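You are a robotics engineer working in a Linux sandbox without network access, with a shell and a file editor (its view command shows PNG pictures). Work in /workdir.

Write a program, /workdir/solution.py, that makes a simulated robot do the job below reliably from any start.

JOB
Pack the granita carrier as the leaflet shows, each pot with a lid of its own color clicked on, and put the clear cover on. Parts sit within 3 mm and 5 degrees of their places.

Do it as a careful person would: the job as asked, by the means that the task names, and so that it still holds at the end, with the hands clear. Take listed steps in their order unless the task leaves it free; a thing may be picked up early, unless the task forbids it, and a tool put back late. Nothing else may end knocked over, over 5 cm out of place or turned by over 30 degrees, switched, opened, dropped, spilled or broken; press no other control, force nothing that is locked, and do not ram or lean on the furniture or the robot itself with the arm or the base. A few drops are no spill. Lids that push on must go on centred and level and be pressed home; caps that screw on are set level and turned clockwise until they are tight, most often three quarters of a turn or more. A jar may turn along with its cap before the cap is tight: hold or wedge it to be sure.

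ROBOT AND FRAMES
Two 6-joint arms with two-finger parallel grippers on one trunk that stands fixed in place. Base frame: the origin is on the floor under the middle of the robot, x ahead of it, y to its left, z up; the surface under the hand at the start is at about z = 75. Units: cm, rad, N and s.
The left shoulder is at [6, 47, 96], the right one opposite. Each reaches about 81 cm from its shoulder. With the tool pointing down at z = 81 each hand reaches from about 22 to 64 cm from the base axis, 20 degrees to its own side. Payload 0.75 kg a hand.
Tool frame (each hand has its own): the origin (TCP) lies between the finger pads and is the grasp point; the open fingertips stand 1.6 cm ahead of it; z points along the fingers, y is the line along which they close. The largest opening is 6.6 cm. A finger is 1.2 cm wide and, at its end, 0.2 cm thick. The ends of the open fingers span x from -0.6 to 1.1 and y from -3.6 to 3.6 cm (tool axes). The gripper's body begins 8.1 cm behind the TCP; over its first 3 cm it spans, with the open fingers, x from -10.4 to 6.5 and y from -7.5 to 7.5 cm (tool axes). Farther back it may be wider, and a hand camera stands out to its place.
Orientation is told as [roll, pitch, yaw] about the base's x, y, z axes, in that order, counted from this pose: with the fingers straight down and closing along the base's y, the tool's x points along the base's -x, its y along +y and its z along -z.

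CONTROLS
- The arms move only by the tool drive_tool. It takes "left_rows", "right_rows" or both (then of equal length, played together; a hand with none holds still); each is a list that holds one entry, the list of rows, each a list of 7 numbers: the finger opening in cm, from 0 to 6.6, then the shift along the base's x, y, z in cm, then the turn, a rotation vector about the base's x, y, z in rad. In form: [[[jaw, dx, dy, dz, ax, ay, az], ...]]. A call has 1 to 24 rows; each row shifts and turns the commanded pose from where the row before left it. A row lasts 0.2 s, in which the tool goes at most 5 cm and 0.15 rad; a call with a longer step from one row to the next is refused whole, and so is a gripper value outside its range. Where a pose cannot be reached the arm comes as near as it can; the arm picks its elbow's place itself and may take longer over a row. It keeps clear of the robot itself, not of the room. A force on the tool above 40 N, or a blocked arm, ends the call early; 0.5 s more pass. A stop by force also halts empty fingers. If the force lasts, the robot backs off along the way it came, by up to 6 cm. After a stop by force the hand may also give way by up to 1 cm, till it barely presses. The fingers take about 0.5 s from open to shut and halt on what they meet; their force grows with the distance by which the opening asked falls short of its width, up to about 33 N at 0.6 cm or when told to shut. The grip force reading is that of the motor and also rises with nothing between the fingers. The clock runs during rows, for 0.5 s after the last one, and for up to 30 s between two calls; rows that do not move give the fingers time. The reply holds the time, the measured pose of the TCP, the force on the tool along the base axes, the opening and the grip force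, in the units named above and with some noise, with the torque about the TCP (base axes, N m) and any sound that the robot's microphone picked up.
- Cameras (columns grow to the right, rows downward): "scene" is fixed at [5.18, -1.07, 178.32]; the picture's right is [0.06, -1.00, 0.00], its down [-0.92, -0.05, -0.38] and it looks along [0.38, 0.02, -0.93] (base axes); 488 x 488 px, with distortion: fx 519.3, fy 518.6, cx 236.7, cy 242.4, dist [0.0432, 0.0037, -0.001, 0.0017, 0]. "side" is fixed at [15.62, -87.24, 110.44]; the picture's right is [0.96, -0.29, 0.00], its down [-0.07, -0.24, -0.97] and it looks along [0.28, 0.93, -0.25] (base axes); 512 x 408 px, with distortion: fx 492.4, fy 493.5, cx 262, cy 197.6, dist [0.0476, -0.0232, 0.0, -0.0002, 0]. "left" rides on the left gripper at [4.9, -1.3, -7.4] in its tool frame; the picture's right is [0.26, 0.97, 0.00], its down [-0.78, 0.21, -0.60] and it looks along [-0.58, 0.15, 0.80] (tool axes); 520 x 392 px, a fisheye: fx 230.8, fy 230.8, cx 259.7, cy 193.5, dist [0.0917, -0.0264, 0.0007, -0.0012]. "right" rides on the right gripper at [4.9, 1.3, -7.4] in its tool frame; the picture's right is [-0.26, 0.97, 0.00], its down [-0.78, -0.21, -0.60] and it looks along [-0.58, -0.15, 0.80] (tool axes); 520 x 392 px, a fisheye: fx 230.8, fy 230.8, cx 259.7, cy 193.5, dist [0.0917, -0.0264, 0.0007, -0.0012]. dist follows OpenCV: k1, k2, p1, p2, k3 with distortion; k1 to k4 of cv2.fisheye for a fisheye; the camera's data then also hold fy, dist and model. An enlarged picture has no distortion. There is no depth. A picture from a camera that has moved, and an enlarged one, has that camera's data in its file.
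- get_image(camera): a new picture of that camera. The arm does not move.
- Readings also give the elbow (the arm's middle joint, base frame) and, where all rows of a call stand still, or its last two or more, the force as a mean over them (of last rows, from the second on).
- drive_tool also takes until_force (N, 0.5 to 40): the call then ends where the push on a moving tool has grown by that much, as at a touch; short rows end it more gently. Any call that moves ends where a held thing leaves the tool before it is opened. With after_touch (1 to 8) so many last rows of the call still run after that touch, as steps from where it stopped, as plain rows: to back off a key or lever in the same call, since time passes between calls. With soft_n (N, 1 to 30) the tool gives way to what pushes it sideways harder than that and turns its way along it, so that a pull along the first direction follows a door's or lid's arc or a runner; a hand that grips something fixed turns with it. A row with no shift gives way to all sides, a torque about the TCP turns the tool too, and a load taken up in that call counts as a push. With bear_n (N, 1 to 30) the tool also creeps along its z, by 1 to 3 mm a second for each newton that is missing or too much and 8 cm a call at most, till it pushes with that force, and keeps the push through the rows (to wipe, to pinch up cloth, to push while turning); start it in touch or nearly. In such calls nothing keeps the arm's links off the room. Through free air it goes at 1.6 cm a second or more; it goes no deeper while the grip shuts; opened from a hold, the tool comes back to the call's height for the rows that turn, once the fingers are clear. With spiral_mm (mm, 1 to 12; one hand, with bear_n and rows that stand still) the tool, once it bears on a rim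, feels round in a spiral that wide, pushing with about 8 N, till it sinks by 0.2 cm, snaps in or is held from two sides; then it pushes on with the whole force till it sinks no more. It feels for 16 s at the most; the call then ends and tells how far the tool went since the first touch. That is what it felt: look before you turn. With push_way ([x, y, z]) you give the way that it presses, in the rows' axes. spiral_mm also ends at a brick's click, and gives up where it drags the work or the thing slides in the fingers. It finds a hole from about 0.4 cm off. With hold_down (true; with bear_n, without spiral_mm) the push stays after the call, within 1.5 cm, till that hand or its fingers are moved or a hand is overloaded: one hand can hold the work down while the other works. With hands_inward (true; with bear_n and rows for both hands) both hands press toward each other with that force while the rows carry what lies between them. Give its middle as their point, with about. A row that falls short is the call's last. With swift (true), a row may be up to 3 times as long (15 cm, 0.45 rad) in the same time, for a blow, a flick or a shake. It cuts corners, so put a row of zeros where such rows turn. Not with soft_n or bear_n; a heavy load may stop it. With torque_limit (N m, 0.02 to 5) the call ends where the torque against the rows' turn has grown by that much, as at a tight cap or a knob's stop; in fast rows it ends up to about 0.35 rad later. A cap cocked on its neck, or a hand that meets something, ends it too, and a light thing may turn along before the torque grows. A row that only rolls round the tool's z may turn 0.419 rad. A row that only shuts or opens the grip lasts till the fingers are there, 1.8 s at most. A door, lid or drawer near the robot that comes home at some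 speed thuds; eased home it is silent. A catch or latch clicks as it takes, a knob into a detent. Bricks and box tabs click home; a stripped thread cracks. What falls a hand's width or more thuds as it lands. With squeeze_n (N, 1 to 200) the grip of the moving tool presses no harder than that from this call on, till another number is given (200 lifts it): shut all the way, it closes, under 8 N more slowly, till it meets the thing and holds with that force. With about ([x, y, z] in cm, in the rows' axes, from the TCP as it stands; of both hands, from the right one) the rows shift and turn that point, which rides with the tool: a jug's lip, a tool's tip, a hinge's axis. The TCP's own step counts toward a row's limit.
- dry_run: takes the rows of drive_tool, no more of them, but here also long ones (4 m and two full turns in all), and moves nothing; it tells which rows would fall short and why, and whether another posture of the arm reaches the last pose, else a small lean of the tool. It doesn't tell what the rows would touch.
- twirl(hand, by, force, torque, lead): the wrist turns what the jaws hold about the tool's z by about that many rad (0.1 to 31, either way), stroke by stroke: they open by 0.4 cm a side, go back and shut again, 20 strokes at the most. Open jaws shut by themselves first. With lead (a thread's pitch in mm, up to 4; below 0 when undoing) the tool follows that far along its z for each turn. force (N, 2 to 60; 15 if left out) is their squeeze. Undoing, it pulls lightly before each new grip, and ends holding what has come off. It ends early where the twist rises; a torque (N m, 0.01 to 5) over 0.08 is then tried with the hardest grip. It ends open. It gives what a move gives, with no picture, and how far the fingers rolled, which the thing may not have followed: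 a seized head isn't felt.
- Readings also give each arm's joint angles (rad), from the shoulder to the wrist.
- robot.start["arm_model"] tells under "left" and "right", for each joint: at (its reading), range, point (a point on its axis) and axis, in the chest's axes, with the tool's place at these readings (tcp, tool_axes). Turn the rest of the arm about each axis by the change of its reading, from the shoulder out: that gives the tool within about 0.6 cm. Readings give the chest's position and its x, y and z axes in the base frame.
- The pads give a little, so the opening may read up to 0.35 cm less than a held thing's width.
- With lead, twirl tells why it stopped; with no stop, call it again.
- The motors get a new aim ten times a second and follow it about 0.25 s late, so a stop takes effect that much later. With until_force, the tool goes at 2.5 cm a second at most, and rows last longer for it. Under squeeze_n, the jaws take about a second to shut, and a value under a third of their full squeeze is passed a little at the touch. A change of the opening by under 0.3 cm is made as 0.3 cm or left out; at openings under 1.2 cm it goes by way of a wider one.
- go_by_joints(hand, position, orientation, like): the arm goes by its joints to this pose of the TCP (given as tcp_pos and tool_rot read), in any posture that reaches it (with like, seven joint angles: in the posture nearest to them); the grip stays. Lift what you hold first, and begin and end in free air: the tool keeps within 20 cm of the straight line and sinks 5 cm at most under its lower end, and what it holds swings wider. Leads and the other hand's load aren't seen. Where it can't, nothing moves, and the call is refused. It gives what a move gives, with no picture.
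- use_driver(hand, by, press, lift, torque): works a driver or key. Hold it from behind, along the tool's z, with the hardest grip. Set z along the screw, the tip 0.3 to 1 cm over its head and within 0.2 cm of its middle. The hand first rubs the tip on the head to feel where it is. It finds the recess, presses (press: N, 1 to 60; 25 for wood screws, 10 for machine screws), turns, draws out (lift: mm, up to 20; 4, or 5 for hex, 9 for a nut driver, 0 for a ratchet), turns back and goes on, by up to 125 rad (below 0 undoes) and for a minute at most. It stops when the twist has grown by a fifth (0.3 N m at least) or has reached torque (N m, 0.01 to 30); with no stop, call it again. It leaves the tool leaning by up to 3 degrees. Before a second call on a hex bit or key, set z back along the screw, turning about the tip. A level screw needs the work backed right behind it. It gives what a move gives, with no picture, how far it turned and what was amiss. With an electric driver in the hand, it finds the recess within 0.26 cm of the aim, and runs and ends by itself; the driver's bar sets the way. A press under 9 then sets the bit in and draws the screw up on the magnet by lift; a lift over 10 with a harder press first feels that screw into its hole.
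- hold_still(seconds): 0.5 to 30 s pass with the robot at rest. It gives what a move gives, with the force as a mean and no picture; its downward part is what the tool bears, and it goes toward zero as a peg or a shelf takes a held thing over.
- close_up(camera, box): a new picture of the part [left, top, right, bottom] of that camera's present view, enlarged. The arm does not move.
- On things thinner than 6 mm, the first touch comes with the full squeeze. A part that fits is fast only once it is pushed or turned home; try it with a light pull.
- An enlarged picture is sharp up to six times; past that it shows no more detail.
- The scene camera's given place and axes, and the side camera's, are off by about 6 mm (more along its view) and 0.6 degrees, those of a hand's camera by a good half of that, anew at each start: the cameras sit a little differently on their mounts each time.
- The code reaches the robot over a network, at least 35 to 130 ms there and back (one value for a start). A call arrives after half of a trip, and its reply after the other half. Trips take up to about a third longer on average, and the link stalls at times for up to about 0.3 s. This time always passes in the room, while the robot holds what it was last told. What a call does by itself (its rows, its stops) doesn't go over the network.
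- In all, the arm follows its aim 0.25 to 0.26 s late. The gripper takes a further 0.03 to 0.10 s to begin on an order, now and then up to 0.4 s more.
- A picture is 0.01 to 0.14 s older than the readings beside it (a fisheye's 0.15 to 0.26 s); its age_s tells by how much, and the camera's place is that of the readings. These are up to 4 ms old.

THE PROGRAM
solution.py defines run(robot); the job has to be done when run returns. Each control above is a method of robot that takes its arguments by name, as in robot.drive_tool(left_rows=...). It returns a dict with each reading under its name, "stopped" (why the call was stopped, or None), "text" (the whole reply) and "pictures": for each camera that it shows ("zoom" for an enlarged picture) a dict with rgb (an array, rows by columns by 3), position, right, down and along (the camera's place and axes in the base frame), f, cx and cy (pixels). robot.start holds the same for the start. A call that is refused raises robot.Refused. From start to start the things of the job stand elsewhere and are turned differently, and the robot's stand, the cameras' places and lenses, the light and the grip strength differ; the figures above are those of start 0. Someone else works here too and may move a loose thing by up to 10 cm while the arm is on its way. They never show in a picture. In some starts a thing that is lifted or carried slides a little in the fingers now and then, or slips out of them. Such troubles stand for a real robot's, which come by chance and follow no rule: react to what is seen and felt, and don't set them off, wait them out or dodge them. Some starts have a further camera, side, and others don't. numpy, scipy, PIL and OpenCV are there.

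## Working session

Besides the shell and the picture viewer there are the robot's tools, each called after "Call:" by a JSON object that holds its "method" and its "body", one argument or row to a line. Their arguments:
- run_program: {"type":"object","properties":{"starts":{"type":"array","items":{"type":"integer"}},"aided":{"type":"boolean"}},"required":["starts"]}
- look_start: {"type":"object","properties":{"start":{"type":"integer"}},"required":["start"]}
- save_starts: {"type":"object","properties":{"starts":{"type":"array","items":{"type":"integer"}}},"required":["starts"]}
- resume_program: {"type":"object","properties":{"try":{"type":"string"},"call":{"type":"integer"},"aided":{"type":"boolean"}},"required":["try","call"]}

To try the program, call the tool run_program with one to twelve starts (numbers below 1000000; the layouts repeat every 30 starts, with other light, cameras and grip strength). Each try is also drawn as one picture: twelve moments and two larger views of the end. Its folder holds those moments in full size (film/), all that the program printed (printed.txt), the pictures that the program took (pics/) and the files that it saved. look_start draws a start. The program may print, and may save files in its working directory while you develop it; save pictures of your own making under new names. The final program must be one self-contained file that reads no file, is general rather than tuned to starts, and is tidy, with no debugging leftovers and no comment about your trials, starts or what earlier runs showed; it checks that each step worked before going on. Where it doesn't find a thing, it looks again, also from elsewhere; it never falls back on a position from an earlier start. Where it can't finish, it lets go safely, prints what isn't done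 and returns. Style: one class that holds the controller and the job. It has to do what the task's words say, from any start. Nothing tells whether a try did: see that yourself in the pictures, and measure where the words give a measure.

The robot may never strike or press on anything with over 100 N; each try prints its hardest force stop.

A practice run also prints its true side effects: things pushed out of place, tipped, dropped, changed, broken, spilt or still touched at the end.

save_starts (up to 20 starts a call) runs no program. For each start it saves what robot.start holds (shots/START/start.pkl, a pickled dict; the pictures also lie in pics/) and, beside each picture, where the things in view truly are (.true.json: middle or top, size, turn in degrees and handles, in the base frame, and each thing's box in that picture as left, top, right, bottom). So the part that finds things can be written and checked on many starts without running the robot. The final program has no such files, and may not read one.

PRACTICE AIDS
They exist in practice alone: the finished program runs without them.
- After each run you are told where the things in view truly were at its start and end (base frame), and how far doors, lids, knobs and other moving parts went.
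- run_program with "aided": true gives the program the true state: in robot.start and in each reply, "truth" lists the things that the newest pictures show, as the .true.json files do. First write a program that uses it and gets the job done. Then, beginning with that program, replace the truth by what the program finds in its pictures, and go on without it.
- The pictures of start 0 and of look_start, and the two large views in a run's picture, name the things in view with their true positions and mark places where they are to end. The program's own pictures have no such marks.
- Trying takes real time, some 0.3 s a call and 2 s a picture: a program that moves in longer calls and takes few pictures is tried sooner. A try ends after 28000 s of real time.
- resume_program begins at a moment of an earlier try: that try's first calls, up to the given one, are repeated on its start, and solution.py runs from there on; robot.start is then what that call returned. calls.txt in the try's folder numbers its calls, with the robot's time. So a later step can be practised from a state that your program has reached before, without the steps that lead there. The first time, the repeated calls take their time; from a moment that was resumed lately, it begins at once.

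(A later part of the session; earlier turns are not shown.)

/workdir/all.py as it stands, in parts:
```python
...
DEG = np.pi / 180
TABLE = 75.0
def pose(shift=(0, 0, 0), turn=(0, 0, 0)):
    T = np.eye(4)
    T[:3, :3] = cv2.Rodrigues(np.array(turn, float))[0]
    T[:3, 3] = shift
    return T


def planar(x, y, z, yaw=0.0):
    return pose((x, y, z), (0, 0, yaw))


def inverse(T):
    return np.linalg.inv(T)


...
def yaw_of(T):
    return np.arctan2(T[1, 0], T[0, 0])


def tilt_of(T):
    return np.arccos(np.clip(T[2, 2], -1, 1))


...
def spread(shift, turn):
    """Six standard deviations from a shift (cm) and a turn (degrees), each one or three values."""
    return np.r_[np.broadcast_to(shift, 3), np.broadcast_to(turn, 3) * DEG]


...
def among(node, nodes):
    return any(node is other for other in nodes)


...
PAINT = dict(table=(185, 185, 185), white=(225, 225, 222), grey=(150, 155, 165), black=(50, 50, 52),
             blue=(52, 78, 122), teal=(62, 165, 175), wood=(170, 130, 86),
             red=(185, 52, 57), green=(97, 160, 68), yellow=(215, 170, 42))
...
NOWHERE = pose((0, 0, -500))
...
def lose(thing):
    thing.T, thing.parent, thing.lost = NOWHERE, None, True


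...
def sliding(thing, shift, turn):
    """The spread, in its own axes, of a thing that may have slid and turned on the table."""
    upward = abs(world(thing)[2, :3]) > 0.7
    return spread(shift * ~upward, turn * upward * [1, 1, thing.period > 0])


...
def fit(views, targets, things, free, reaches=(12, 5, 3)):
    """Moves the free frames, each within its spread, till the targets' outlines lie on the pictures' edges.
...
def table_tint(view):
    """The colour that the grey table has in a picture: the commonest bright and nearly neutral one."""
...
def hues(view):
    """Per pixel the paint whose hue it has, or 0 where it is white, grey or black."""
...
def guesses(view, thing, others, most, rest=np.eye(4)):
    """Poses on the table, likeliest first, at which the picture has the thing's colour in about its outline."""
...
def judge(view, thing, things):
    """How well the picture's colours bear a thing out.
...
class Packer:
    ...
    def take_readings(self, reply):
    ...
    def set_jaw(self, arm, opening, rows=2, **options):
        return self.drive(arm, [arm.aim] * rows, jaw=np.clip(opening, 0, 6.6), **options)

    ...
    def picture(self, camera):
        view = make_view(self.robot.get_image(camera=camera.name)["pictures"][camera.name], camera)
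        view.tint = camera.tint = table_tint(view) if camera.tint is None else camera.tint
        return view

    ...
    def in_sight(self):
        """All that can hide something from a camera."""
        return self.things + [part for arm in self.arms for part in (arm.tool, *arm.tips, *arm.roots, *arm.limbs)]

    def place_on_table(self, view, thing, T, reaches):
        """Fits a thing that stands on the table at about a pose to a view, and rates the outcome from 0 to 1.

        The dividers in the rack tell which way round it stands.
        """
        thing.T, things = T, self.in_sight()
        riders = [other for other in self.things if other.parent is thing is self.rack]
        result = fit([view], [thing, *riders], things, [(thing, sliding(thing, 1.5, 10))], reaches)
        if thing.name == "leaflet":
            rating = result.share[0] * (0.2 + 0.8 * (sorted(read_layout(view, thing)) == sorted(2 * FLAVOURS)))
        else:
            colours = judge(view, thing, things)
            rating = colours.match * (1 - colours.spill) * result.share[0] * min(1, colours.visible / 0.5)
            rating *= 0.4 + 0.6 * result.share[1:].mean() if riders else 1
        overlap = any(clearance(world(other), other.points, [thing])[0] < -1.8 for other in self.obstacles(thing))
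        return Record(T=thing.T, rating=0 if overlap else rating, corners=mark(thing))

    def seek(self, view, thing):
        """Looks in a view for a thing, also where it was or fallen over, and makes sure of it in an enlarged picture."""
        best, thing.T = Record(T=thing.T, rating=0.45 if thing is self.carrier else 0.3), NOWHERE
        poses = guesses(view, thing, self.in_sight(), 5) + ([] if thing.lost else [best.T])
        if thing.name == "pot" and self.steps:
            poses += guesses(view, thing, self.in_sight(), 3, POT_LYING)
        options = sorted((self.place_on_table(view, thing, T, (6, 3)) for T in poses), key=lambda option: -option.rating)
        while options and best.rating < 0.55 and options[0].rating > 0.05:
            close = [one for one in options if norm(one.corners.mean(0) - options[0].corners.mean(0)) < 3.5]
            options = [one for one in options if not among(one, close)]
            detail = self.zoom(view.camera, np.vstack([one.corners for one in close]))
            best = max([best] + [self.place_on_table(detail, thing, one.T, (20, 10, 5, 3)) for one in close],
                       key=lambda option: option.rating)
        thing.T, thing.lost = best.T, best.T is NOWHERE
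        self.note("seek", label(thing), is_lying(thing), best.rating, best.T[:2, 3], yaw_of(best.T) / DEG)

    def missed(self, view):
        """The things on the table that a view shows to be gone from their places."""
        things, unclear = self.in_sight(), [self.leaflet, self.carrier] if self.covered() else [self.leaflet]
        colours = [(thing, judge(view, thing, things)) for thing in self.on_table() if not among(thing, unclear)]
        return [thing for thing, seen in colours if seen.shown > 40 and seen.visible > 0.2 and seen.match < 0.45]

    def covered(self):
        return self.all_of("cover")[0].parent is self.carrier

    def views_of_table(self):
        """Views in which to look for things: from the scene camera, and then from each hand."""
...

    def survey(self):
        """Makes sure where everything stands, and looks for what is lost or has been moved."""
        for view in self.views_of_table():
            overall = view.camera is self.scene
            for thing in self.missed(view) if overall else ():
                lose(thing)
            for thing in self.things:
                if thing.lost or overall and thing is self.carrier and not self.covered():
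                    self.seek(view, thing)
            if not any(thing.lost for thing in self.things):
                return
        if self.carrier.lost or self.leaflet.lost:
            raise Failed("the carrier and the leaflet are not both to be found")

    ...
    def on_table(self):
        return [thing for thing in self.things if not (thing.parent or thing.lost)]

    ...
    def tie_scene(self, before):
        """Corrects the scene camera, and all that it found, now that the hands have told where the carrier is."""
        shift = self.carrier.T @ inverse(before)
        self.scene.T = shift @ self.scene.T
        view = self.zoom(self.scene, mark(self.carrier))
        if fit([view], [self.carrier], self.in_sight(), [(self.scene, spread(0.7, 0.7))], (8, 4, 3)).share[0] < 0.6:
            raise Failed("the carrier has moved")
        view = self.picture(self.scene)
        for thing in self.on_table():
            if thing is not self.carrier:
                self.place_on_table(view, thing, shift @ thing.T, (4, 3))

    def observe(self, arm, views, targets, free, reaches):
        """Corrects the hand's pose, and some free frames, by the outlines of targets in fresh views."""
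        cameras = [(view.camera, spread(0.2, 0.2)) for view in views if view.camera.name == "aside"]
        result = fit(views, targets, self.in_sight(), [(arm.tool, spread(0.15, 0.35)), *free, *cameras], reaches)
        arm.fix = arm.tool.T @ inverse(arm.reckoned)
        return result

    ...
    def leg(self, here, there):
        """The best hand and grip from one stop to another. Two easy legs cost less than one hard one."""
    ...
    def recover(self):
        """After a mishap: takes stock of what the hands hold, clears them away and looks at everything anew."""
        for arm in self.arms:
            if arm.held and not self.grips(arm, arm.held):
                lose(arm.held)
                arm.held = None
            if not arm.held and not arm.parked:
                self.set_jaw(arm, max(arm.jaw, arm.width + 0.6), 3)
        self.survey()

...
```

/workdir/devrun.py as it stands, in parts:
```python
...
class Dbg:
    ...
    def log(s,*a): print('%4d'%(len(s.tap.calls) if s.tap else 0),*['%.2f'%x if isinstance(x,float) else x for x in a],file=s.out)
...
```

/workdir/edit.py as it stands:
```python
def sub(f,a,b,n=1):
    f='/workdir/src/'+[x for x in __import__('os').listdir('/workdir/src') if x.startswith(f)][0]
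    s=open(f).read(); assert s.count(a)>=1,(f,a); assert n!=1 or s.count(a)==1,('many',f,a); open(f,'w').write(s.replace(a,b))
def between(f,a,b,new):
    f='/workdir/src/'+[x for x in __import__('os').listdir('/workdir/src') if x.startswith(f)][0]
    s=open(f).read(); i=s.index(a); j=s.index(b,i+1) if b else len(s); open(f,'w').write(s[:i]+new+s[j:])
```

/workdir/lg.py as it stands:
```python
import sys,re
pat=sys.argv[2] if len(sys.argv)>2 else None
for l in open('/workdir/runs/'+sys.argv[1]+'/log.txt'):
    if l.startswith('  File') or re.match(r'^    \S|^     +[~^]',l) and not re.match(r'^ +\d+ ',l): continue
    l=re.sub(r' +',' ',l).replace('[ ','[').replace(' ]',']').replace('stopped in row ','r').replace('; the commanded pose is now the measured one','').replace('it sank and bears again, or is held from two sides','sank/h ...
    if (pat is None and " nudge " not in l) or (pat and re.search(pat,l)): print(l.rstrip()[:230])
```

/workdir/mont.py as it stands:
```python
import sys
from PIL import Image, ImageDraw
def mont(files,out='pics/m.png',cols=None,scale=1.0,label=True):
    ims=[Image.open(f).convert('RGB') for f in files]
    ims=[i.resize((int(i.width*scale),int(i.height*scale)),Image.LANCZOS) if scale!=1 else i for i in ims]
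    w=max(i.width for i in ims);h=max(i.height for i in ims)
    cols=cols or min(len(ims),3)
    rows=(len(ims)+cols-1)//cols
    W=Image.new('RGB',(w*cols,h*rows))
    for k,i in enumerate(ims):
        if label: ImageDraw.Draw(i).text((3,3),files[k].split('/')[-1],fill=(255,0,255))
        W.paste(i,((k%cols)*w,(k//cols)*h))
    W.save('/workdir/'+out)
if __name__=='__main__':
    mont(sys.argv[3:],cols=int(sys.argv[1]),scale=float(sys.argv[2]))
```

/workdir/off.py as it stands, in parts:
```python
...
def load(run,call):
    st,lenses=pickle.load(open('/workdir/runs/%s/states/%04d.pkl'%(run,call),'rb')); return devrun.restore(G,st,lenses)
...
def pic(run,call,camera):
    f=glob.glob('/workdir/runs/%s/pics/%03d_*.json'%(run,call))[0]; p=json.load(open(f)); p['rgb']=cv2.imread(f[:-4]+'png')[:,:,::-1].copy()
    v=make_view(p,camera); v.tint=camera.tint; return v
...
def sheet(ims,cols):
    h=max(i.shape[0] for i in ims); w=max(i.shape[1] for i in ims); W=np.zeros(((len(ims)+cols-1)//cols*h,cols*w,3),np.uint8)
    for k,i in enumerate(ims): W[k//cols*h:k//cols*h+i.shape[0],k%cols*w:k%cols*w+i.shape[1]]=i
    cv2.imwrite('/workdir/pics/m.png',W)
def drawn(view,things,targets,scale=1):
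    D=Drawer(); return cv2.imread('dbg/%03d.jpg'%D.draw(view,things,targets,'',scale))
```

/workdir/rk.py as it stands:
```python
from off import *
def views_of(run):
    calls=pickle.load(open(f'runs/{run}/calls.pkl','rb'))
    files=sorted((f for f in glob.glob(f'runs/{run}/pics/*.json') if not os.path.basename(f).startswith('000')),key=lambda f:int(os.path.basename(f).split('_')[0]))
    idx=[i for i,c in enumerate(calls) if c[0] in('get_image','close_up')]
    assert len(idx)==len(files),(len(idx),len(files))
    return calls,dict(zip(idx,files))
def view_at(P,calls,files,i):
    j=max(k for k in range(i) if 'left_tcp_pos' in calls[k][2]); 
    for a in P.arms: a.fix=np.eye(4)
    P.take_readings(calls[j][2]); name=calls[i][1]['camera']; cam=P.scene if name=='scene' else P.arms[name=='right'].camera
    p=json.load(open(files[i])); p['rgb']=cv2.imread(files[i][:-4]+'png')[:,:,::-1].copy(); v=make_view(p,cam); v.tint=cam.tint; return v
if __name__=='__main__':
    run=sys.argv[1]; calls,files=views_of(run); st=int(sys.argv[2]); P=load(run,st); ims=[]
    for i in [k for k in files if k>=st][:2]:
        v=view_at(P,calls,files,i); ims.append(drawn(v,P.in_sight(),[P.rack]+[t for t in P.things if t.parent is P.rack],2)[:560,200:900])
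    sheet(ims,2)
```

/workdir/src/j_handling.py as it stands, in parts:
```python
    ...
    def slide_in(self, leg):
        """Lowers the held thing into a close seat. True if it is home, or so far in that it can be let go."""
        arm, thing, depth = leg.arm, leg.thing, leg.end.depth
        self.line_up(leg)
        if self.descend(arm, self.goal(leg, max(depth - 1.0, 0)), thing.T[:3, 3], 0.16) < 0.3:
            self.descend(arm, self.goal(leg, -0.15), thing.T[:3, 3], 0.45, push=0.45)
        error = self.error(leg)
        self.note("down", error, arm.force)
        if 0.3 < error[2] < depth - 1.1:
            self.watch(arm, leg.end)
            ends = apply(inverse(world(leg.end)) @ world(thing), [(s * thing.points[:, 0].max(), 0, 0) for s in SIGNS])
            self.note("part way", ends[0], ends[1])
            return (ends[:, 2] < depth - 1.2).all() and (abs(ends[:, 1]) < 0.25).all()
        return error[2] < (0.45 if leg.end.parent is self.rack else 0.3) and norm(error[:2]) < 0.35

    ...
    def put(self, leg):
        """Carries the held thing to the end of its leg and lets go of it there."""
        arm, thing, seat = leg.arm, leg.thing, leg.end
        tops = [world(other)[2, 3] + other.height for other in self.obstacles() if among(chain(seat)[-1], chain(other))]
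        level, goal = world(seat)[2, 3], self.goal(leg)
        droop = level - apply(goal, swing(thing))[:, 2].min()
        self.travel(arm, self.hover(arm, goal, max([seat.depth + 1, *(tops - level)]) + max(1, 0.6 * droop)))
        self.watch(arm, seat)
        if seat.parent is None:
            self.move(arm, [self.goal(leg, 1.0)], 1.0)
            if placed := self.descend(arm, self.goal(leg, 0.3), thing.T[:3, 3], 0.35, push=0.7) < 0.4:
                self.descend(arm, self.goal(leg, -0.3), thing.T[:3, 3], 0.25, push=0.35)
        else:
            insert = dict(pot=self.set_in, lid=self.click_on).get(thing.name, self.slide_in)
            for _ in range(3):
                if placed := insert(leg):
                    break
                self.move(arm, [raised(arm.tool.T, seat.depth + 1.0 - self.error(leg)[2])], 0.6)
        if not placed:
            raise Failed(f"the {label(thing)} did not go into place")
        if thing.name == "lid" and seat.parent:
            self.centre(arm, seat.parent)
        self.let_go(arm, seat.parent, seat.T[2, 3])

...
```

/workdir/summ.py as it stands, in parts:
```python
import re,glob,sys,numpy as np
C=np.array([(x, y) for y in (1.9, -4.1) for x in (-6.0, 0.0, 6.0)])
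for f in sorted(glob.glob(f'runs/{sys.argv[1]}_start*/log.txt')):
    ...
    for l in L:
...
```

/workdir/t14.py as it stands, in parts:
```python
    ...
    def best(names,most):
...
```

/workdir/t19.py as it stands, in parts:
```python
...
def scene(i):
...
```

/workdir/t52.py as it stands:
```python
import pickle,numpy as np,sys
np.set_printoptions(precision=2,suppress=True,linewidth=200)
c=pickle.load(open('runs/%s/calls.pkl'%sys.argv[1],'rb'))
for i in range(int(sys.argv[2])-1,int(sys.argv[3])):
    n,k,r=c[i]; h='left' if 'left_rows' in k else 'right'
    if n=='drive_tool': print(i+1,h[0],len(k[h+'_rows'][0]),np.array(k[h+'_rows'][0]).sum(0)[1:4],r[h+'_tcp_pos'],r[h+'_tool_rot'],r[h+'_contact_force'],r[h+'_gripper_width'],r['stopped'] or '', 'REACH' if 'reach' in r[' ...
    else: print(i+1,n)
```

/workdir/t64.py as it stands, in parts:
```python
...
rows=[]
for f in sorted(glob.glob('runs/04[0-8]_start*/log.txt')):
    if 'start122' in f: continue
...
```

```bash
cd /workdir; python3 summ.py 050 | cut -c1-330; python3 lg.py 050_start127 | cut -c1-170 | head -70
```

```text
start120 pots 1.7 1.4 |  | 
start123 pots 0.9 1.5 |  | 
start124 pots 3.7 1.4 |  | 166 freezer pack seems to have been moved ;430 green pot is not where it was 
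start125 pots 2.4 1.5 |  | 583 fingers met something beside green pot 
start126 pots 0.8 1.1 | 103:lo12 | 
start127 pots  |  |  86 no hand can bring long divider to its place ; 88 no hand can bring long divider to its place ; 90 no hand can bring long divider to its place ; 92 no hand can bring long divider to its place ; 94 no hand can bring long divider to its place 
start128 pots 1.4 1.5 | 104:lo5 141:lo25 | 109 STOP stopped in row 4 (left hand): force on ;113 STOP stopped in row 5 (left hand): force on 
start129 pots 3.9 1.7 1.3 | 186:sh12 208:sh20 | 216 short divider has turned in fingers 
start130 pots 1.6 0.9 |  | 
start131 pots 1.7 1.1 |  | 404 STOP stopped in row 11 (left hand): held thi;404 left arm was stopped on its way: stopped in 
start132 pots 1.8 1.1 |  | 837 yellow lid is not where it was 
start152 pots 2.9 1.2 | 122:lo30 886:lid9 | 580 green lid seems to have been moved 
 0 PACK step 0 call 0 t 25
 14 seek carrier False 0.45 [0. 0.] 0.00
 15 seek rack False 0.72 [37.77 -13.4] -90.12
 20 seek leaflet False 0.30 [0. 0.] 0.00
 22 seek freezer pack False 0.58 [28.25 -19.76] 83.87
 23 seek freezer pack False 0.56 [54.75 -32.81] -2.68
 26 seek cover False 0.44 [57.38 -11.62] 88.99
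 29 seek spoon packet False 0.42 [40.25 -32.62] 171.51
 30 seek red pot False 0.96 [67.39 12.44] 0.00
 31 seek green pot False 0.88 [49.45 4.78] -0.00
 32 seek yellow pot False 0.76 [48.46 22.96] 0.00
 33 seek red pot False 0.94 [59.2 6.23] 0.00
 34 seek green pot False 0.85 [76.71 24.48] 0.00
 35 seek yellow pot False 0.76 [50.88 12.97] -0.00
 36 seek red lid False 0.98 [33.77 5.59] 0.00
 37 seek green lid False 0.95 [42.26 5.51] 0.00
 38 seek yellow lid False 0.96 [42.44 13.41] 0.00
 39 seek red lid False 0.98 [33.52 18.44] -0.00
 40 seek green lid False 0.74 [32.32 27.58] 0.00
 41 seek yellow lid False 0.97 [41.34 22.63] -0.00
 46 seek carrier False 0.45 [49.5 -15.66] -91.26
 47 seek leaflet False 0.67 [69.32 -18.34] -77.90
 53 sighting 0.96
 55 sighting 0.93
 57 sighting 0.85
 59 sighting 0.79
 61 sighting 0.91
 63 sighting 0.95
 65 sighting 0.98
 69 sighting 0.95
 71 sighting 0.99
 73 sighting 0.96
 75 sighting 0.87
 77 sighting 0.95
 79 sighting 0.95
 81 sighting 0.96
 86 PACK step 0 call 86 t 617
 86 FAILED no hand can bring the long divider to its place
 88 seek carrier False 0.83 [49.63 -15.15] -90.95
 88 PACK step 0 call 88 t 642
 88 FAILED no hand can bring the long divider to its place
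 90 seek carrier False 0.84 [49.63 -15.15] -90.95
 90 PACK step 0 call 90 t 661
 90 FAILED no hand can bring the long divider to its place
 92 seek carrier False 0.83 [49.63 -15.15] -90.95
 92 PACK step 0 call 92 t 683
 92 FAILED no hand can bring the long divider to its place
 94 seek carrier False 0.83 [49.63 -15.15] -90.95
 94 PACK step 0 call 94 t 705
 94 FAILED no hand can bring the long divider to its place
 96 seek carrier False 0.84 [49.63 -15.15] -90.95
 96 PACK step 0 call 96 t 720
 96 FAILED no hand can bring the long divider to its place
 98 seek carrier False 0.83 [49.63 -15.15] -90.95
 98 PACK step 0 call 98 t 736
 98 FAILED no hand can bring the long divider to its place
 100 seek carrier False 0.84 [49.63 -15.15] -90.95
 100 PACK step 0 call 100 t 757
 100 FAILED no hand can bring the long divider to its place
 100 END t 758
```

```bash
cd /workdir; ls runs/050_start127/pics | grep png | head -12 | tr '\n' ' '; python3 mont.py 3 0.85 runs/050_start127/pics/013_scene.png runs/050_start127/pics/014_zoom.png runs/050_start127/pics/016_zoom.png runs/050_start127/pics/026_zoom.png runs/050_start127/pics/045_scene.png runs/050_start127/pics/047_zoom.png
```

```text
000_left.png 000_right.png 000_scene.png 000_side.png 004_zoom.png 006_zoom.png 010_zoom.png 012_zoom.png 013_scene.png 014_zoom.png 015_zoom.png 016_zoom.png Traceback (most recent call last):
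  File "/workdir/mont.py", line 15, in <module>
    mont(sys.argv[3:],cols=int(sys.argv[1]),scale=float(sys.argv[2]))
    ~~~~^^^^^^^^^^^^^^^^^^^^^^^^^^^^^^^^^^^^^^^^^^^^^^^^^^^^^^^^^^^^^
  File "/workdir/mont.py", line 4, in mont
    ims=[Image.open(f).convert('RGB') for f in files]
         ~~~~~~~~~~^^^
    fp = builtins.open(filename, "rb")
FileNotFoundError: [Errno 2] No such file or directory: 'runs/050_start127/pics/045_scene.png'
```

View /workdir/pics/m.png

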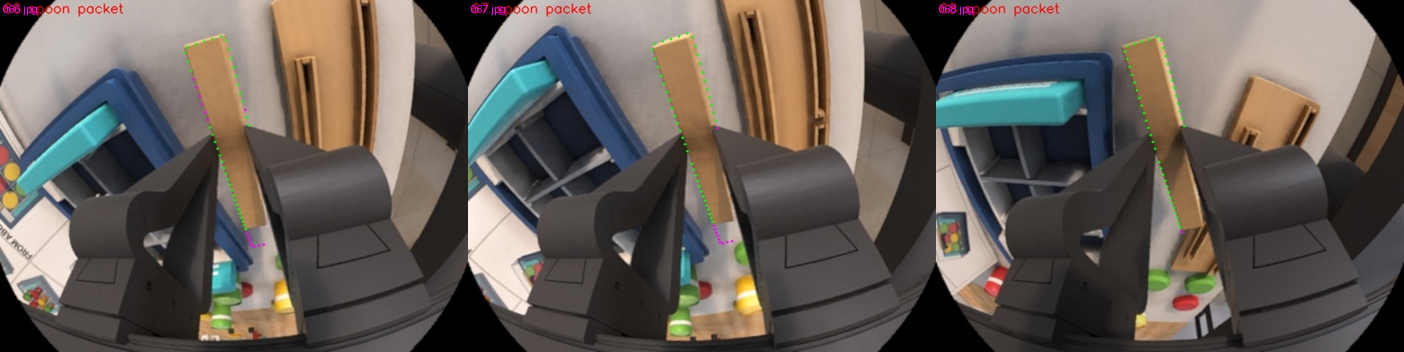

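```bash
cd /workdir; cd runs/050_start127/pics; ls | grep scene.png | tr '\n' ' '; cd /workdir; python3 mont.py 3 0.85 runs/050_start127/pics/013_scene.png runs/050_start127/pics/014_zoom.png runs/050_start127/pics/017_zoom.png runs/050_start127/pics/026_zoom.png runs/050_start127/pics/044_scene.png runs/050_start127/pics/047_zoom.png
```

```text
000_scene.png 013_scene.png 051_scene.png 107_scene.png 108_scene.png 110_scene.png 112_scene.png 114_scene.png 116_scene.png 118_scene.png 120_scene.png Traceback (most recent call last):
  File "/workdir/mont.py", line 15, in <module>
    mont(sys.argv[3:],cols=int(sys.argv[1]),scale=float(sys.argv[2]))
    ~~~~^^^^^^^^^^^^^^^^^^^^^^^^^^^^^^^^^^^^^^^^^^^^^^^^^^^^^^^^^^^^^
  File "/workdir/mont.py", line 4, in mont
    ims=[Image.open(f).convert('RGB') for f in files]
         ~~~~~~~~~~^^^
    fp = builtins.open(filename, "rb")
FileNotFoundError: [Errno 2] No such file or directory: 'runs/050_start127/pics/044_scene.png'
```

View /workdir/pics/m.png

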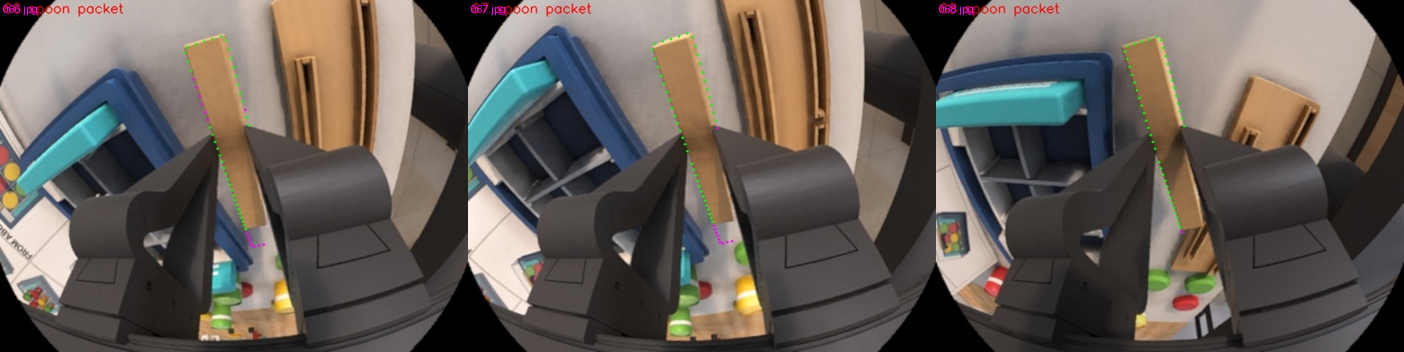

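```bash
cd /workdir; p=runs/050_start127/pics; python3 mont.py 3 0.85 $p/013_scene.png $p/014_zoom.png $p/017_zoom.png $p/051_scene.png $p/052_zoom.png $p/109_zoom.png && echo made
```

```text
made
```

View /workdir/pics/m.png

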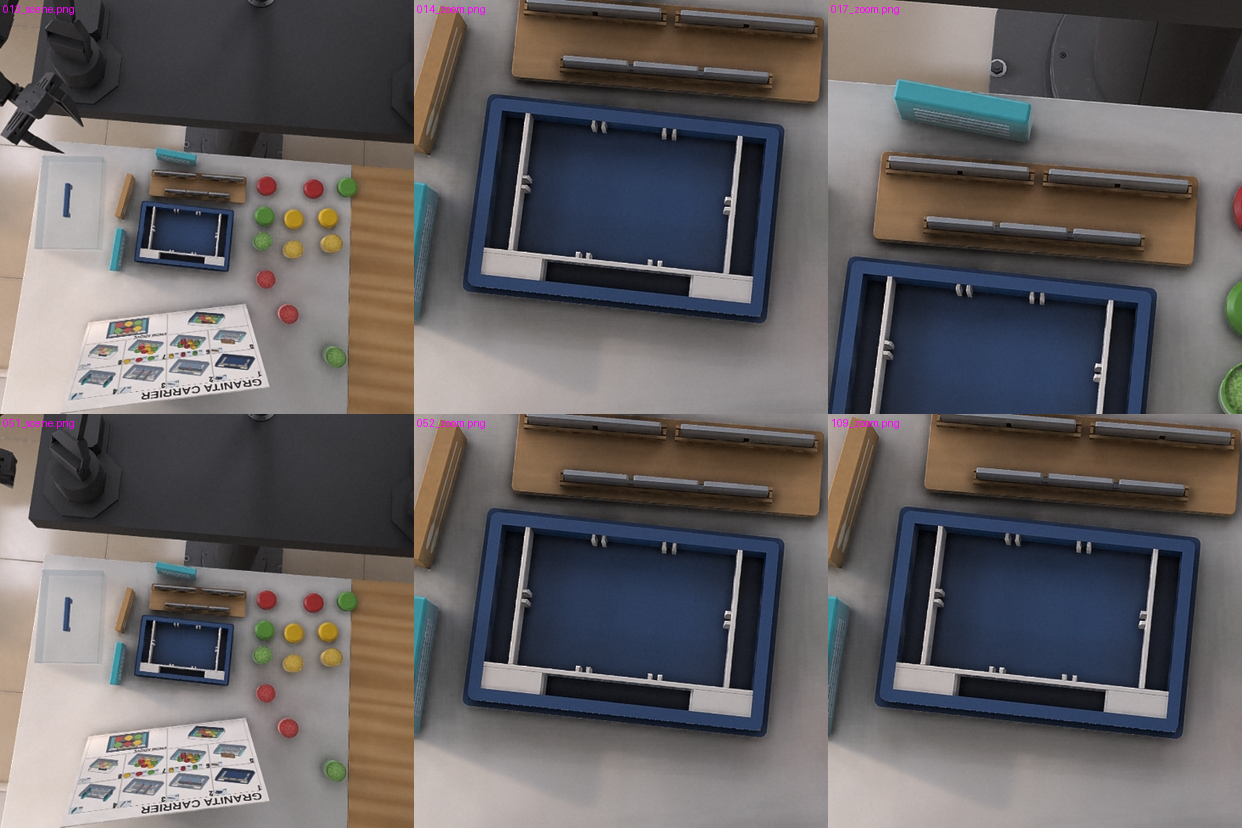

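```bash
cd /workdir; cat > t65.py <<'E'
from off import *
run='050_start127'
P=load(run,0); 
from rk import views_of
calls,files=views_of(run)
i=[k for k in files if 'scene' in files[k]][0]
P.take_readings(calls[max(k for k in range(i) if 'left_tcp_pos' in calls[k][2])][2])
v=pic(run,13,P.scene); v.tint=P.scene.tint=table_tint(v); print('tint',v.tint)
z=pic(run,14,P.scene)
for T in guesses(v,P.carrier,P.in_sight(),5):
    o=P.place_on_table(v,P.carrier,T,(6,3)); c=judge(v,P.carrier,P.in_sight())
    o2=P.place_on_table(z,P.carrier,o.T,(20,10,5,3)); c2=judge(z,P.carrier,P.in_sight())
    print(T[:2,3],round(yaw_of(T)/DEG),'%.2f'%o.rating,'%.2f %.2f %.2f'%(c.match,c.spill,c.visible),'| %.2f'%o2.rating,'%.2f %.2f %.2f'%(c2.match,c2.spill,c2.visible),o2.T[:2,3])
    if o2.rating>0.3: best=o2.T
P.carrier.T=best
col=np.array(list(PAINT.values()),np.uint8)[:,::-1]
sheet([drawn(z,P.in_sight(),[P.carrier]),col[hues(z)],col[hues(v)]],3)
E
python3 t65.py
```

```text
tint [150. 145. 146.]
[ 49.2 -16. ] 90 0.37 0.78 0.17 1.00 | 0.17 0.82 0.17 1.00 [ 49.55 -15.57]
[ 49.2 -16. ] -90 0.74 0.85 0.00 1.00 | 0.45 0.89 0.00 1.00 [ 49.5  -15.66]
[ 49.2 -28.8] 90 0.03 0.38 0.23 1.00 | 0.04 0.56 0.40 0.72 [ 49.18 -28.2 ]
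[ 49.2 -28.8] -90 0.06 0.41 0.18 1.00 | 0.07 0.61 0.28 0.72 [ 49.32 -28.17]
[49.6 -3.2] 90 0.04 0.33 0.24 1.00 | 0.02 0.54 0.43 0.60 [49.96 -1.18]
[49.6 -3.2] -90 0.06 0.35 0.17 1.00 | 0.08 0.61 0.31 0.62 [49.83 -1.8 ]
```

View /workdir/pics/m.png

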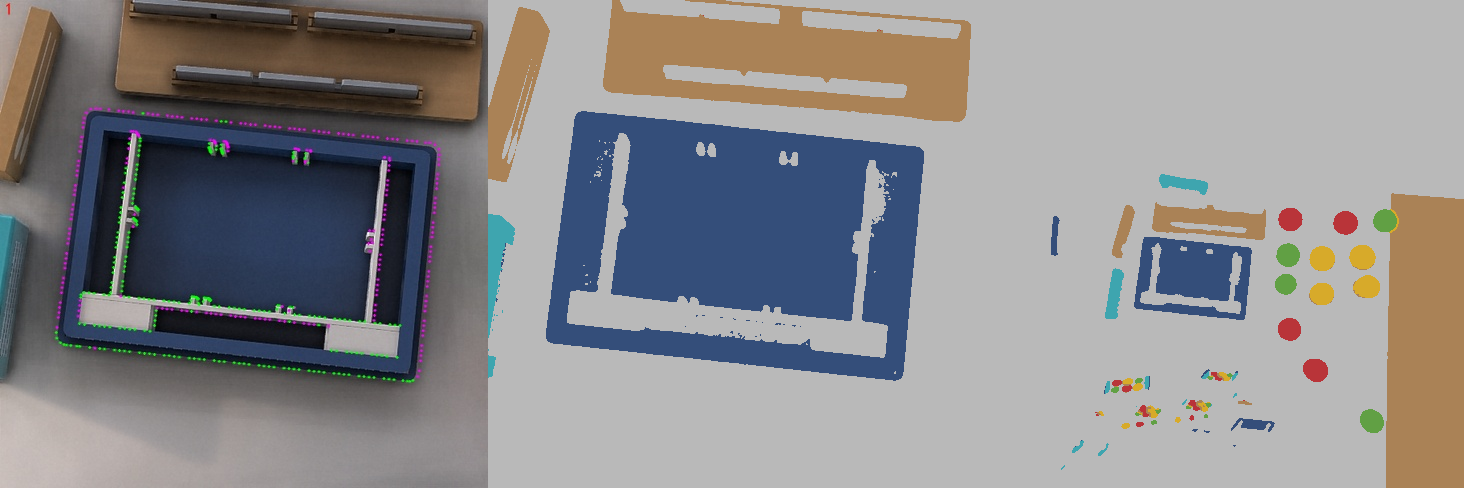

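```bash
cd /workdir; python3 lg.py 050_start128 | awk '$1>=66 && $1<=175' | grep -v side | cut -c1-175; python3 t52.py 050_start128 100 116 | cut -c1-200; echo; python3 lg.py 050_start152 'draw|seek carrier|down|part way' | head -12 | cut -c1-150
```

```text
 66 PACK step 0 call 66 t 480
 66 leg long divider left 30.00 5.09 [51.41 2.22 76.]
 68 obs [1] share [0.98 0.94] n [101 92] fix [0.05 0.15 0.78 0.22 -0.09 0.] rack [2.4 -0.79 0. -0. -0. -0.15] long [-0.61 0.11 0. 0.57 -0. -0.07] w 2.38
 70 obs [2] share [0.98 0.92] n [88 95] fix [0.01 0.05 0.75 0.19 0.01 -0.] rack [0.85 -0.21 0. 0. -0. 0.1] long [-0.64 0.1 -0. -0.29 0. -0.02] w 2.38
 76 gripped [0. 0.05 0.01] 0.29
 81 slide [-0.17 -0.34 0.6 0.1 -0.06 -0.09] [20.1]
 81 obs [3, 4, 5] share [0.97 0.94] n [233 1171] fix [0.51 -0.76 1.01 0.1 -0.44 0.2] long [-0.21 0.07 -0.02 0.02 0.15 0.05] carri [-0.01 0.02 -0. -0. -0. 0.] w 0.29
 85 slide [-0.07 -0.13 -1.56 -0.3 0.02 -0.1] [19.99]
 85 obs [6, 7, 8] share [0.97 0.95] n [226 1135] fix [0.4 -0.66 0.55 0.01 -0.6 0.08] long [-0.02 0.14 0.32 -0.01 0.21 0.11] carri [-0.01 0.01 -0. -0. -0. 0.01] w 0.29
 87 aligned [0.31 -0.17 35.78 0.22 0.68 -0.21]
 104 down [0.15 -0.12 5.25 -0.52 0.57 -0.27] [2. 0.7 13.2]
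 107 slide [2.53 0.18 6.65 0.45 -6.45 0.09] [19.52]
 107 obs [9, 10, 11] share [1. 0.96] n [203 1030] fix [0.83 -0.37 0.79 -0.1 -0.23 0.1] long [-0.34 -0.03 -0.04 0. 0.21 0.03] carri [0.03 0.04 -0. -0. 0. 0.] w 0.29
 107 part way [-8.49 0.03 0.17] [8.88 0.01 2.27]
 109 STOP r4 (left hand): the force on the tool passed its limit at 40 N (the readings are from after the stop)
 112 slide [1.1 0.51 1.98 0.46 -2.18 0.19] [18.3]
 112 obs [12, 13, 14] share [0.96 0.83] n [184 736] fix [3.64 1.29 -10.24 -3.59 -0.1 -0.76] long [-0.36 -0.04 -0.71 -0. 0.66 0.03] carri [-0.02 0.19 0. 0. 0. -0.17] w 0.29
 113 STOP r5 (left hand): the force on the tool passed its limit at 40 N (the readings are from after the stop)
 119 aligned [-0.94 -0.57 43.84 -5.26 2.09 0.49]
 141 down [0.47 -1.34 24.51 -7.11 0.26 0.42] [9.5 -5.7 12.6]
 146 slide [-1.46 -0.21 -3.52 -0.51 4.16 -0.05] [19.73]
 146 obs [15, 16, 17] share [0.97 0.95] n [228 1108] fix [0.74 -0.23 0.56 -0.19 -0.15 -0.07] long [-0.35 -0.26 0.69 0.09 -0.56 -0.14] carri [0.03 -0.01 -0. 0. -0. 0.12] w 0.29
 153 aligned [0.11 -0.88 35.09 0. 0.5 -0.09]
 169 down [-0.23 -1.23 -0.17 -0.57 0.12 -0.36] [7. -5.2 10.7]
 173 obs [] share [0.96] n [683] fix [0.64 -0.4 0.44 0.03 -0.36 0.13] carri [0.11 0.04 -0. -0. -0. 0.03] w 0.97
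 174 RESULT [0.31 -0.61 -0.28 0.62 0.01 0.03] [173.6 -0.4 167.8 -0.6 235.3 -0.3 226. -0.2 1.2 21.3]
 174 show [18, 19, 20]
 174 PACK step 0 call 174 t 734
100 l 2 [ 0.04 -0.41 -0.07] [51.22, 7.31, 80.62] [-0.049, -0.531, -1.586] [-15.1, 9.4, 3.5] 0.29  
101 l 2 [ 0.31  0.2  -0.43] [51.34, 7.28, 80.4] [-0.052, -0.529, -1.583] [-17.0, 11.3, 7.5] 0.29  
102 l 2 [ 0.09 -0.05 -0.43] [51.37, 7.26, 80.26] [-0.058, -0.531, -1.581] [-22.7, 15.3, 12.6] 0.29  
103 l 2 [-0.22  0.14 -0.15] [51.35, 7.26, 80.14] [-0.056, -0.534, -1.583] [5.8, -1.5, 10.7] 0.29  
104 l 2 [-0.06  0.08 -0.55] [51.38, 7.27, 80.07] [-0.052, -0.538, -1.585] [2.0, 0.7, 13.2] 0.29  
105 get_image
106 close_up
107 close_up
108 l 6 [ 0.51 -0.35  5.92] [50.81, 7.78, 80.23] [-0.098, -0.508, -1.555] [15.5, -11.6, -23.2] 0.29  
109 l 5 [ 0.01 -0.64  3.92] [50.84, 7.63, 80.99] [-0.08, -0.443, -1.569] [6.0, -5.0, -1.9] 0.29 stopped in row 4 (left hand): the force on the tool passed its limit at 40 N (the readings are from afte
110 get_image
111 close_up
112 close_up
113 l 16 [ 0.6  -0.55  6.66] [51.17, 7.51, 81.96] [-0.073, -0.422, -1.566] [6.1, -2.9, 2.6] 0.29 stopped in row 5 (left hand): the force on the tool passed its limit at 40 N (the readings are from aft
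114 l 2 [ 0.79 -0.65  3.83] [51.9, 6.85, 85.66] [-0.075, -0.427, -1.563] [-18.1, 12.7, -1.5] 0.29  
115 l 2 [-0.51  0.51  1.25] [51.35, 7.25, 85.86] [-0.087, -0.419, -1.558] [22.7, -15.7, -4.2] 0.29  
116 l 2 [-0.48  0.05 -0.36] [50.89, 7.61, 85.47] [-0.091, -0.412, -1.557] [23.6, -16.0, -1.9] 0.29  

 12 seek carrier False 0.86 [59.06 -4.86] -85.42
 67 draw [-1.61 -1.92] 9.82
 88 seek carrier False 0.94 [55.36 -9.6] -83.97
 122 down [1.43 -0.12 29.63 0.04 -0.55 -0.16] [17.8 8.2 6.]
 147 down [0.84 -0.07 -0.45 0.02 -0.14 -0.12] [5.4 0.2 12.3]
 193 down [-0.18 -0.52 -0.89 -0.17 0.02 -0.66] [-6.9 -7.2 4.9]
 235 down [0.91 -0.09 -0.5 -0.47 -0.22 -0.83] [-0.8 -0.1 13.3]
 282 down [1.8 0.03 -0.42 -0.12 -0.75 -0.2] [8.1 5.5 11.6]
 352 down [2.02 0.23 -0.23 -0.04 -0.89 -0.36] [9. 13.6 6.1]
 389 down [0.62 -0.5 -1.72 -0.06 -0.05 0.01] [5.9 2.1 4.7]
 464 down [-0.46 -0.01 1.28 -0.43 0.38 -0.] [4.2 4.9 0.4]
 517 down [0.03 0.27 2.23 -0.49 0.63 -0.5] [-12.8 -13.6 2.4]
```

```bash
cd /workdir; python3 lg.py 050_start152 | awk '$1>=66 && $1<=90' | cut -c1-175; python3 t52.py 050_start152 68 88 | cut -c1-130; sed -i 's/04\[0-8\]_start/0[45][0-9]_start/; s/c\[.p.\]\[:2\]@c\[.u.\],f/c["p"][:2]@c["u"],vec(l)[0][:2]@c["u"],z,f/; s/r\[4:8\]/r[4:10]/g; s/r\[8\])/r[10])/' t64.py; cat >> t64.py <<'E'
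for k in 'sl':
  for h in 'lr':
    a=np.array([r[7:9] for r in rows if not r[0] and r[1]==k and r[2]==h]); print(k,h,len(a),a.mean(0).round(2),a.std(0).round(2),np.percentile(a[:,0],[0,10,90,100]),np.percentile(a[:,1],[0,10,90,100]))
E
python3 t64.py
```

```text
 67 PACK step 0 call 67 t 534
 67 draw [-1.61 -1.92] 9.82
 69 obs [] share [0.91] n [267] fix [-0.01 -0.07 0.42 0.28 0.41 0.01] carri [-0.29 0.08 -0. 0. -0. -0.08] w 2.82
 88 seek carrier False 0.94 [55.36 -9.6] -83.97
 88 PACK step 0 call 88 t 583
 88 leg long divider right 15.00 9.38 [54.27 -9.71 76.]
 90 obs [1] share [0.86 0.81] n [71 43] fix [0.12 0.01 2.99 -0.17 0.06 -0.01] rack [0.05 -1.93 -0. 0. 0. 0.57] long [-0.27 0.34 0.05 9.07 0. 0.01] w 1.41
68 r 23 [ 17.67  28.35 -26.46] [51.11, -11.3, 83.46] [0.02, -0.467, 1.672] [-14.4, -8.5, 2.9] 2.82  
69 get_image
70 r 2 [ 0.28 -0.25 -0.7 ] [51.33, -11.39, 82.86] [0.017, -0.469, 1.675] [-13.2, -6.9, 2.4] 2.82  
71 r 2 [-0.6   0.11 -0.98] [51.24, -11.24, 82.28] [0.004, -0.475, 1.677] [4.1, 0.7, 4.1] 2.82  
72 r 2 [ 0.13 -0.34 -0.83] [51.24, -11.49, 81.48] [0.002, -0.475, 1.683] [4.0, 1.5, 5.3] 2.82  
73 r 2 [-0.26  0.39 -0.7 ] [51.1, -11.26, 80.79] [0.003, -0.475, 1.677] [1.7, 0.3, 4.5] 2.82  
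74 r 2 [ 0.51 -0.14 -0.32] [51.31, -11.37, 80.06] [0.012, -0.473, 1.674] [-15.5, -8.0, 2.5] 2.82  
75 r 2 [-0.57  0.15 -0.94] [51.1, -11.15, 79.54] [0.003, -0.476, 1.679] [3.3, 1.6, 4.1] 2.82  
76 r 6 [0. 0. 0.] [51.01, -11.19, 79.27] [0.007, -0.475, 1.675] [5.1, 1.4, 2.6] 0.0  
77 r 8 [-1.17 -1.98  1.34] [49.36, -13.19, 79.32] [0.005, -0.475, 1.676] [6.7, 5.6, -6.4] 0.0  
78 r 2 [-0.22  0.32 -0.01] [49.35, -13.21, 79.35] [0.007, -0.477, 1.674] [7.4, 3.3, -3.8] 0.0  
79 r 2 [-0.06  0.07 -0.17] [49.33, -13.16, 79.37] [0.009, -0.477, 1.672] [2.4, -0.1, -2.6] 0.0  
80 r 2 [-0.05  0.03 -0.2 ] [49.26, -12.94, 79.41] [0.005, -0.476, 1.676] [1.0, -0.6, -1.3] 0.0  
81 r 2 [ 0.17 -0.39 -0.32] [49.41, -12.98, 79.45] [-0.004, -0.482, 1.682] [8.2, 4.3, -1.1] 0.0  
82 r 2 [-0.03 -0.05  0.04] [49.36, -13.05, 79.37] [-0.002, -0.48, 1.682] [8.1, 4.1, -1.4] 0.0  
83 r 4 [0. 0. 0.] [49.9, -13.35, 79.5] [-0.011, -0.487, 1.669] [8.8, 3.8, -3.7] 2.75  
84 r 7 [0.65 0.03 4.88] [49.63, -13.29, 82.93] [-0.005, -0.485, 1.669] [0.7, 1.1, -7.8] 2.82  
85 r 17 [-17.71 -26.47  24.59] [33.04, -39.34, 109.33] [0.024, -0.709, 1.117] [8.7, -0.2, 3.0] 2.82  
86 go_by_joints
87 get_image
88 close_up
('s', 'r', 30.0) [-0.7 -0.1 -0.8  0.2 -0.6 20.3] t85
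('s', 'l', 30.0) [ 0.2 -0.2 -0.1 -0.2 -0.7 15.1] t87
('s', 'r', 7.5) [ 0.1  0.2  0.3 -0.4  0.7  7.8] t95
('s', 'r', 7.5) [ 0.1  0.1  0.2 -0.4 -0.5 12.3] 100
('s', 'r', 7.5) [-0.1 -0.3 -0.4  0.8  1.1 28.1] 100
('s', 'r', 15.0) [-0.   0.2  0.2  1.1  0.1  8.4] 103
('l', 'l', 22.5) [ 1.3  0.2  1.4 -0.   2.   6.9] 111
('l', 'l', 22.5) [ 0.5  0.3  0.9 -0.7  1.   6.2] 111
('s', 'r', 22.5) [-1.1  0.1 -1.   0.6 -0.5 14.4] 111
('s', 'l', 22.5) [-0.6  0.4 -0.2  0.5 -0.9 17.4] 112
('s', 'l', 22.5) [ 1.5 -0.   1.4 -0.1  0.1 21.4] 112
('l', 'r', 22.5) [0.4 0.9 1.3 0.5 1.1 6.5] 116
('l', 'r', 22.5) [ 0.8  0.3  1.2  1.   1.  30.6] 116
('l', 'r', 15.0) [-0.1  0.  -0.   0.   0.6 11.7] 126
('l', 'l', 30.0) [-0.  -0.3 -0.3  0.   0.1  5.2] 128
('l', 'l', 30.0) [-0.6  0.7  0.1  0.3  1.3 24.5] 128
('s', 'r', 7.5) [-0.9  0.1 -0.7  1.3 -0.5 12.4] 129
('s', 'r', 7.5) [-0.1  0.  -0.  -0.4 -1.  19.8] 129
('l', 'r', 15.0) [ 1.2 -0.3  0.9 -0.6 -0.3 29.6] 152
140 [ 0.1  0.   0.2 -0.2  0.7 -0.4] [0.6 0.3 0.7 0.4 0.5 0.5]
[-1.3 -0.8 -0.4  0.3  0.7  1.1  1.3]
s l 24 [-0.1  1. ] [0.5 0.4] [-1.  -0.7  0.4  0.8] [-0.2  0.4  1.3  1.8]
s r 68 [-0.3  0.8] [0.4 0.5] [-1.3 -0.8  0.3  0.7] [-0.5  0.2  1.3  1.7]
l l 8 [-0.1  0.9] [0.3 0.3] [-0.6 -0.5  0.2  0.3] [0.4 0.5 1.3 1.4]
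l r 40 [-0.2  0.4] [0.3 0.5] [-0.8 -0.7  0.3  0.4] [-0.8 -0.2  1.   1.2]
```

```bash
cd /workdir; cat > e72.py <<'E'
from edit import *
sub('h_','''        The dividers in the rack tell which way round it stands.
        """
''','''        The dividers in the rack tell which way round it stands. Till the cameras are calibrated,
        the carrier may also seem raised or tilted.
        """
''')
sub('h_','''        result = fit([view], [thing, *riders], things, [(thing, sliding(thing, 1.5, 10))], reaches)
''','''        play = sliding(thing, 1.5, 10) + spread([0, 0, 1], [0.6, 0.6, 0]) * (thing is self.carrier and not self.steps)
        result = fit([view], [thing, *riders], things, [(thing, play)], reaches)
''')
sub('h_','''        thing.T, thing.lost = best.T, best.T is NOWHERE
''','''        thing.T, thing.lost = best.T, best.T is NOWHERE
        if thing is self.carrier and not thing.lost:
            thing.T = planar(*best.T[:2, 3], TABLE, yaw_of(best.T))
            if view.camera is self.scene:
                self.scene.T = thing.T @ inverse(best.T) @ self.scene.T
''')
between('h_','    def survey(self):','            if not any(thing.lost','''    def survey(self, thorough=False):
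        """Makes sure where everything stands, and looks for what is lost or has been moved; if thorough, for everything."""
        for view in self.views_of_table():
            doubtful = self.on_table() if thorough else [self.carrier]
            overall, thorough = view.camera is self.scene, False
            for thing in self.missed(view) if overall else ():
                lose(thing)
            for thing in self.things:
                if thing.lost or overall and among(thing, doubtful) and not (thing is self.carrier and self.covered()):
                    self.seek(view, thing)
''')
between('h_','        view = self.picture(self.scene)\n        for thing in self.on_table():','    def observe(','''        for thing in self.on_table():
            thing.T = thing.T if thing is self.carrier else shift @ thing.T
        self.survey(thorough=True)

''')
sub('k_','''                self.set_jaw(arm, max(arm.jaw, arm.width + 0.6), 3)
        self.survey()''','''                self.set_jaw(arm, max(arm.jaw, arm.width + 0.6), 3)
        self.survey(thorough=self.mishaps % 3 == 0)''')
sub('j_','(ends[:, 2] < depth - 1.2).all()','(ends[:, 2] < depth - 0.7).all()')
sub('j_','''        """Carries the held thing to the end of its leg and lets go of it there."""
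        arm, thing, seat = leg.arm, leg.thing, leg.end
''','''        """Carries the held thing to the end of its leg and lets go of it there.

        A divider is aimed a little short: its near end slides in past an edge, where its far end would tip up.
        """
        arm, thing, seat = leg.arm, leg.thing, leg.end
        leg.end_turn = leg.end_turn @ pose((-0.035 * ("divider" in thing.name), 0, 0))
''')
E
python3 e72.py; cat > t66.py <<'E'
from off import *
from rk import views_of
res=[]
for r in sorted(glob.glob('runs/0[45][0-9]_start*')):
    run=os.path.basename(r)
    try:
        P=load(run,0); v=pic(run,13,P.scene); z=pic(run,14,P.scene); assert os.path.exists(r+'/pics/013_scene.png')
    except Exception as e: continue
    v.tint=z.tint=P.scene.tint=table_tint(v)
    for a in P.arms:
        for part in (a.tool,*a.limbs,*a.tips,*a.roots): part.T=NOWHERE
    out=[]
    for T in guesses(v,P.carrier,P.in_sight(),2):
        o=P.place_on_table(v,P.carrier,T,(6,3)); o2=P.place_on_table(z,P.carrier,o.T,(20,10,5,3)); out.append(o2)
    out.sort(key=lambda o:-o.rating); o=out[0]
    old=float([l for l in open(r+'/log.txt') if 'seek carrier' in l][0].split()[4])
    res.append((old,o.rating,out[1].rating,o.T[2,3]-75,tilt_of(o.T)/DEG))
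res=np.array(sorted(res)); print(len(res)); print(res[:6]); print(np.percentile(res,[0,10,50,90,100],axis=0))
E
timeout 570 python3 t66.py
```

```text
48
[[ 0.45  0.84  0.37 -1.56  0.64]
 [ 0.45  0.92  0.37 -1.64  0.43]
 [ 0.46  0.94  0.4   1.69  0.67]
 [ 0.47  0.92  0.38  2.32  0.92]
 [ 0.51  0.91  0.53  1.56  0.17]
 [ 0.55  0.87  0.36 -1.15  0.51]]
[[ 0.45  0.82  0.33 -1.64  0.07]
 [ 0.54  0.87  0.34 -0.94  0.2 ]
 [ 0.87  0.92  0.37 -0.02  0.4 ]
 [ 0.94  0.95  0.44  0.92  0.75]
 [ 0.95  0.96  0.53  2.32  0.92]]
```

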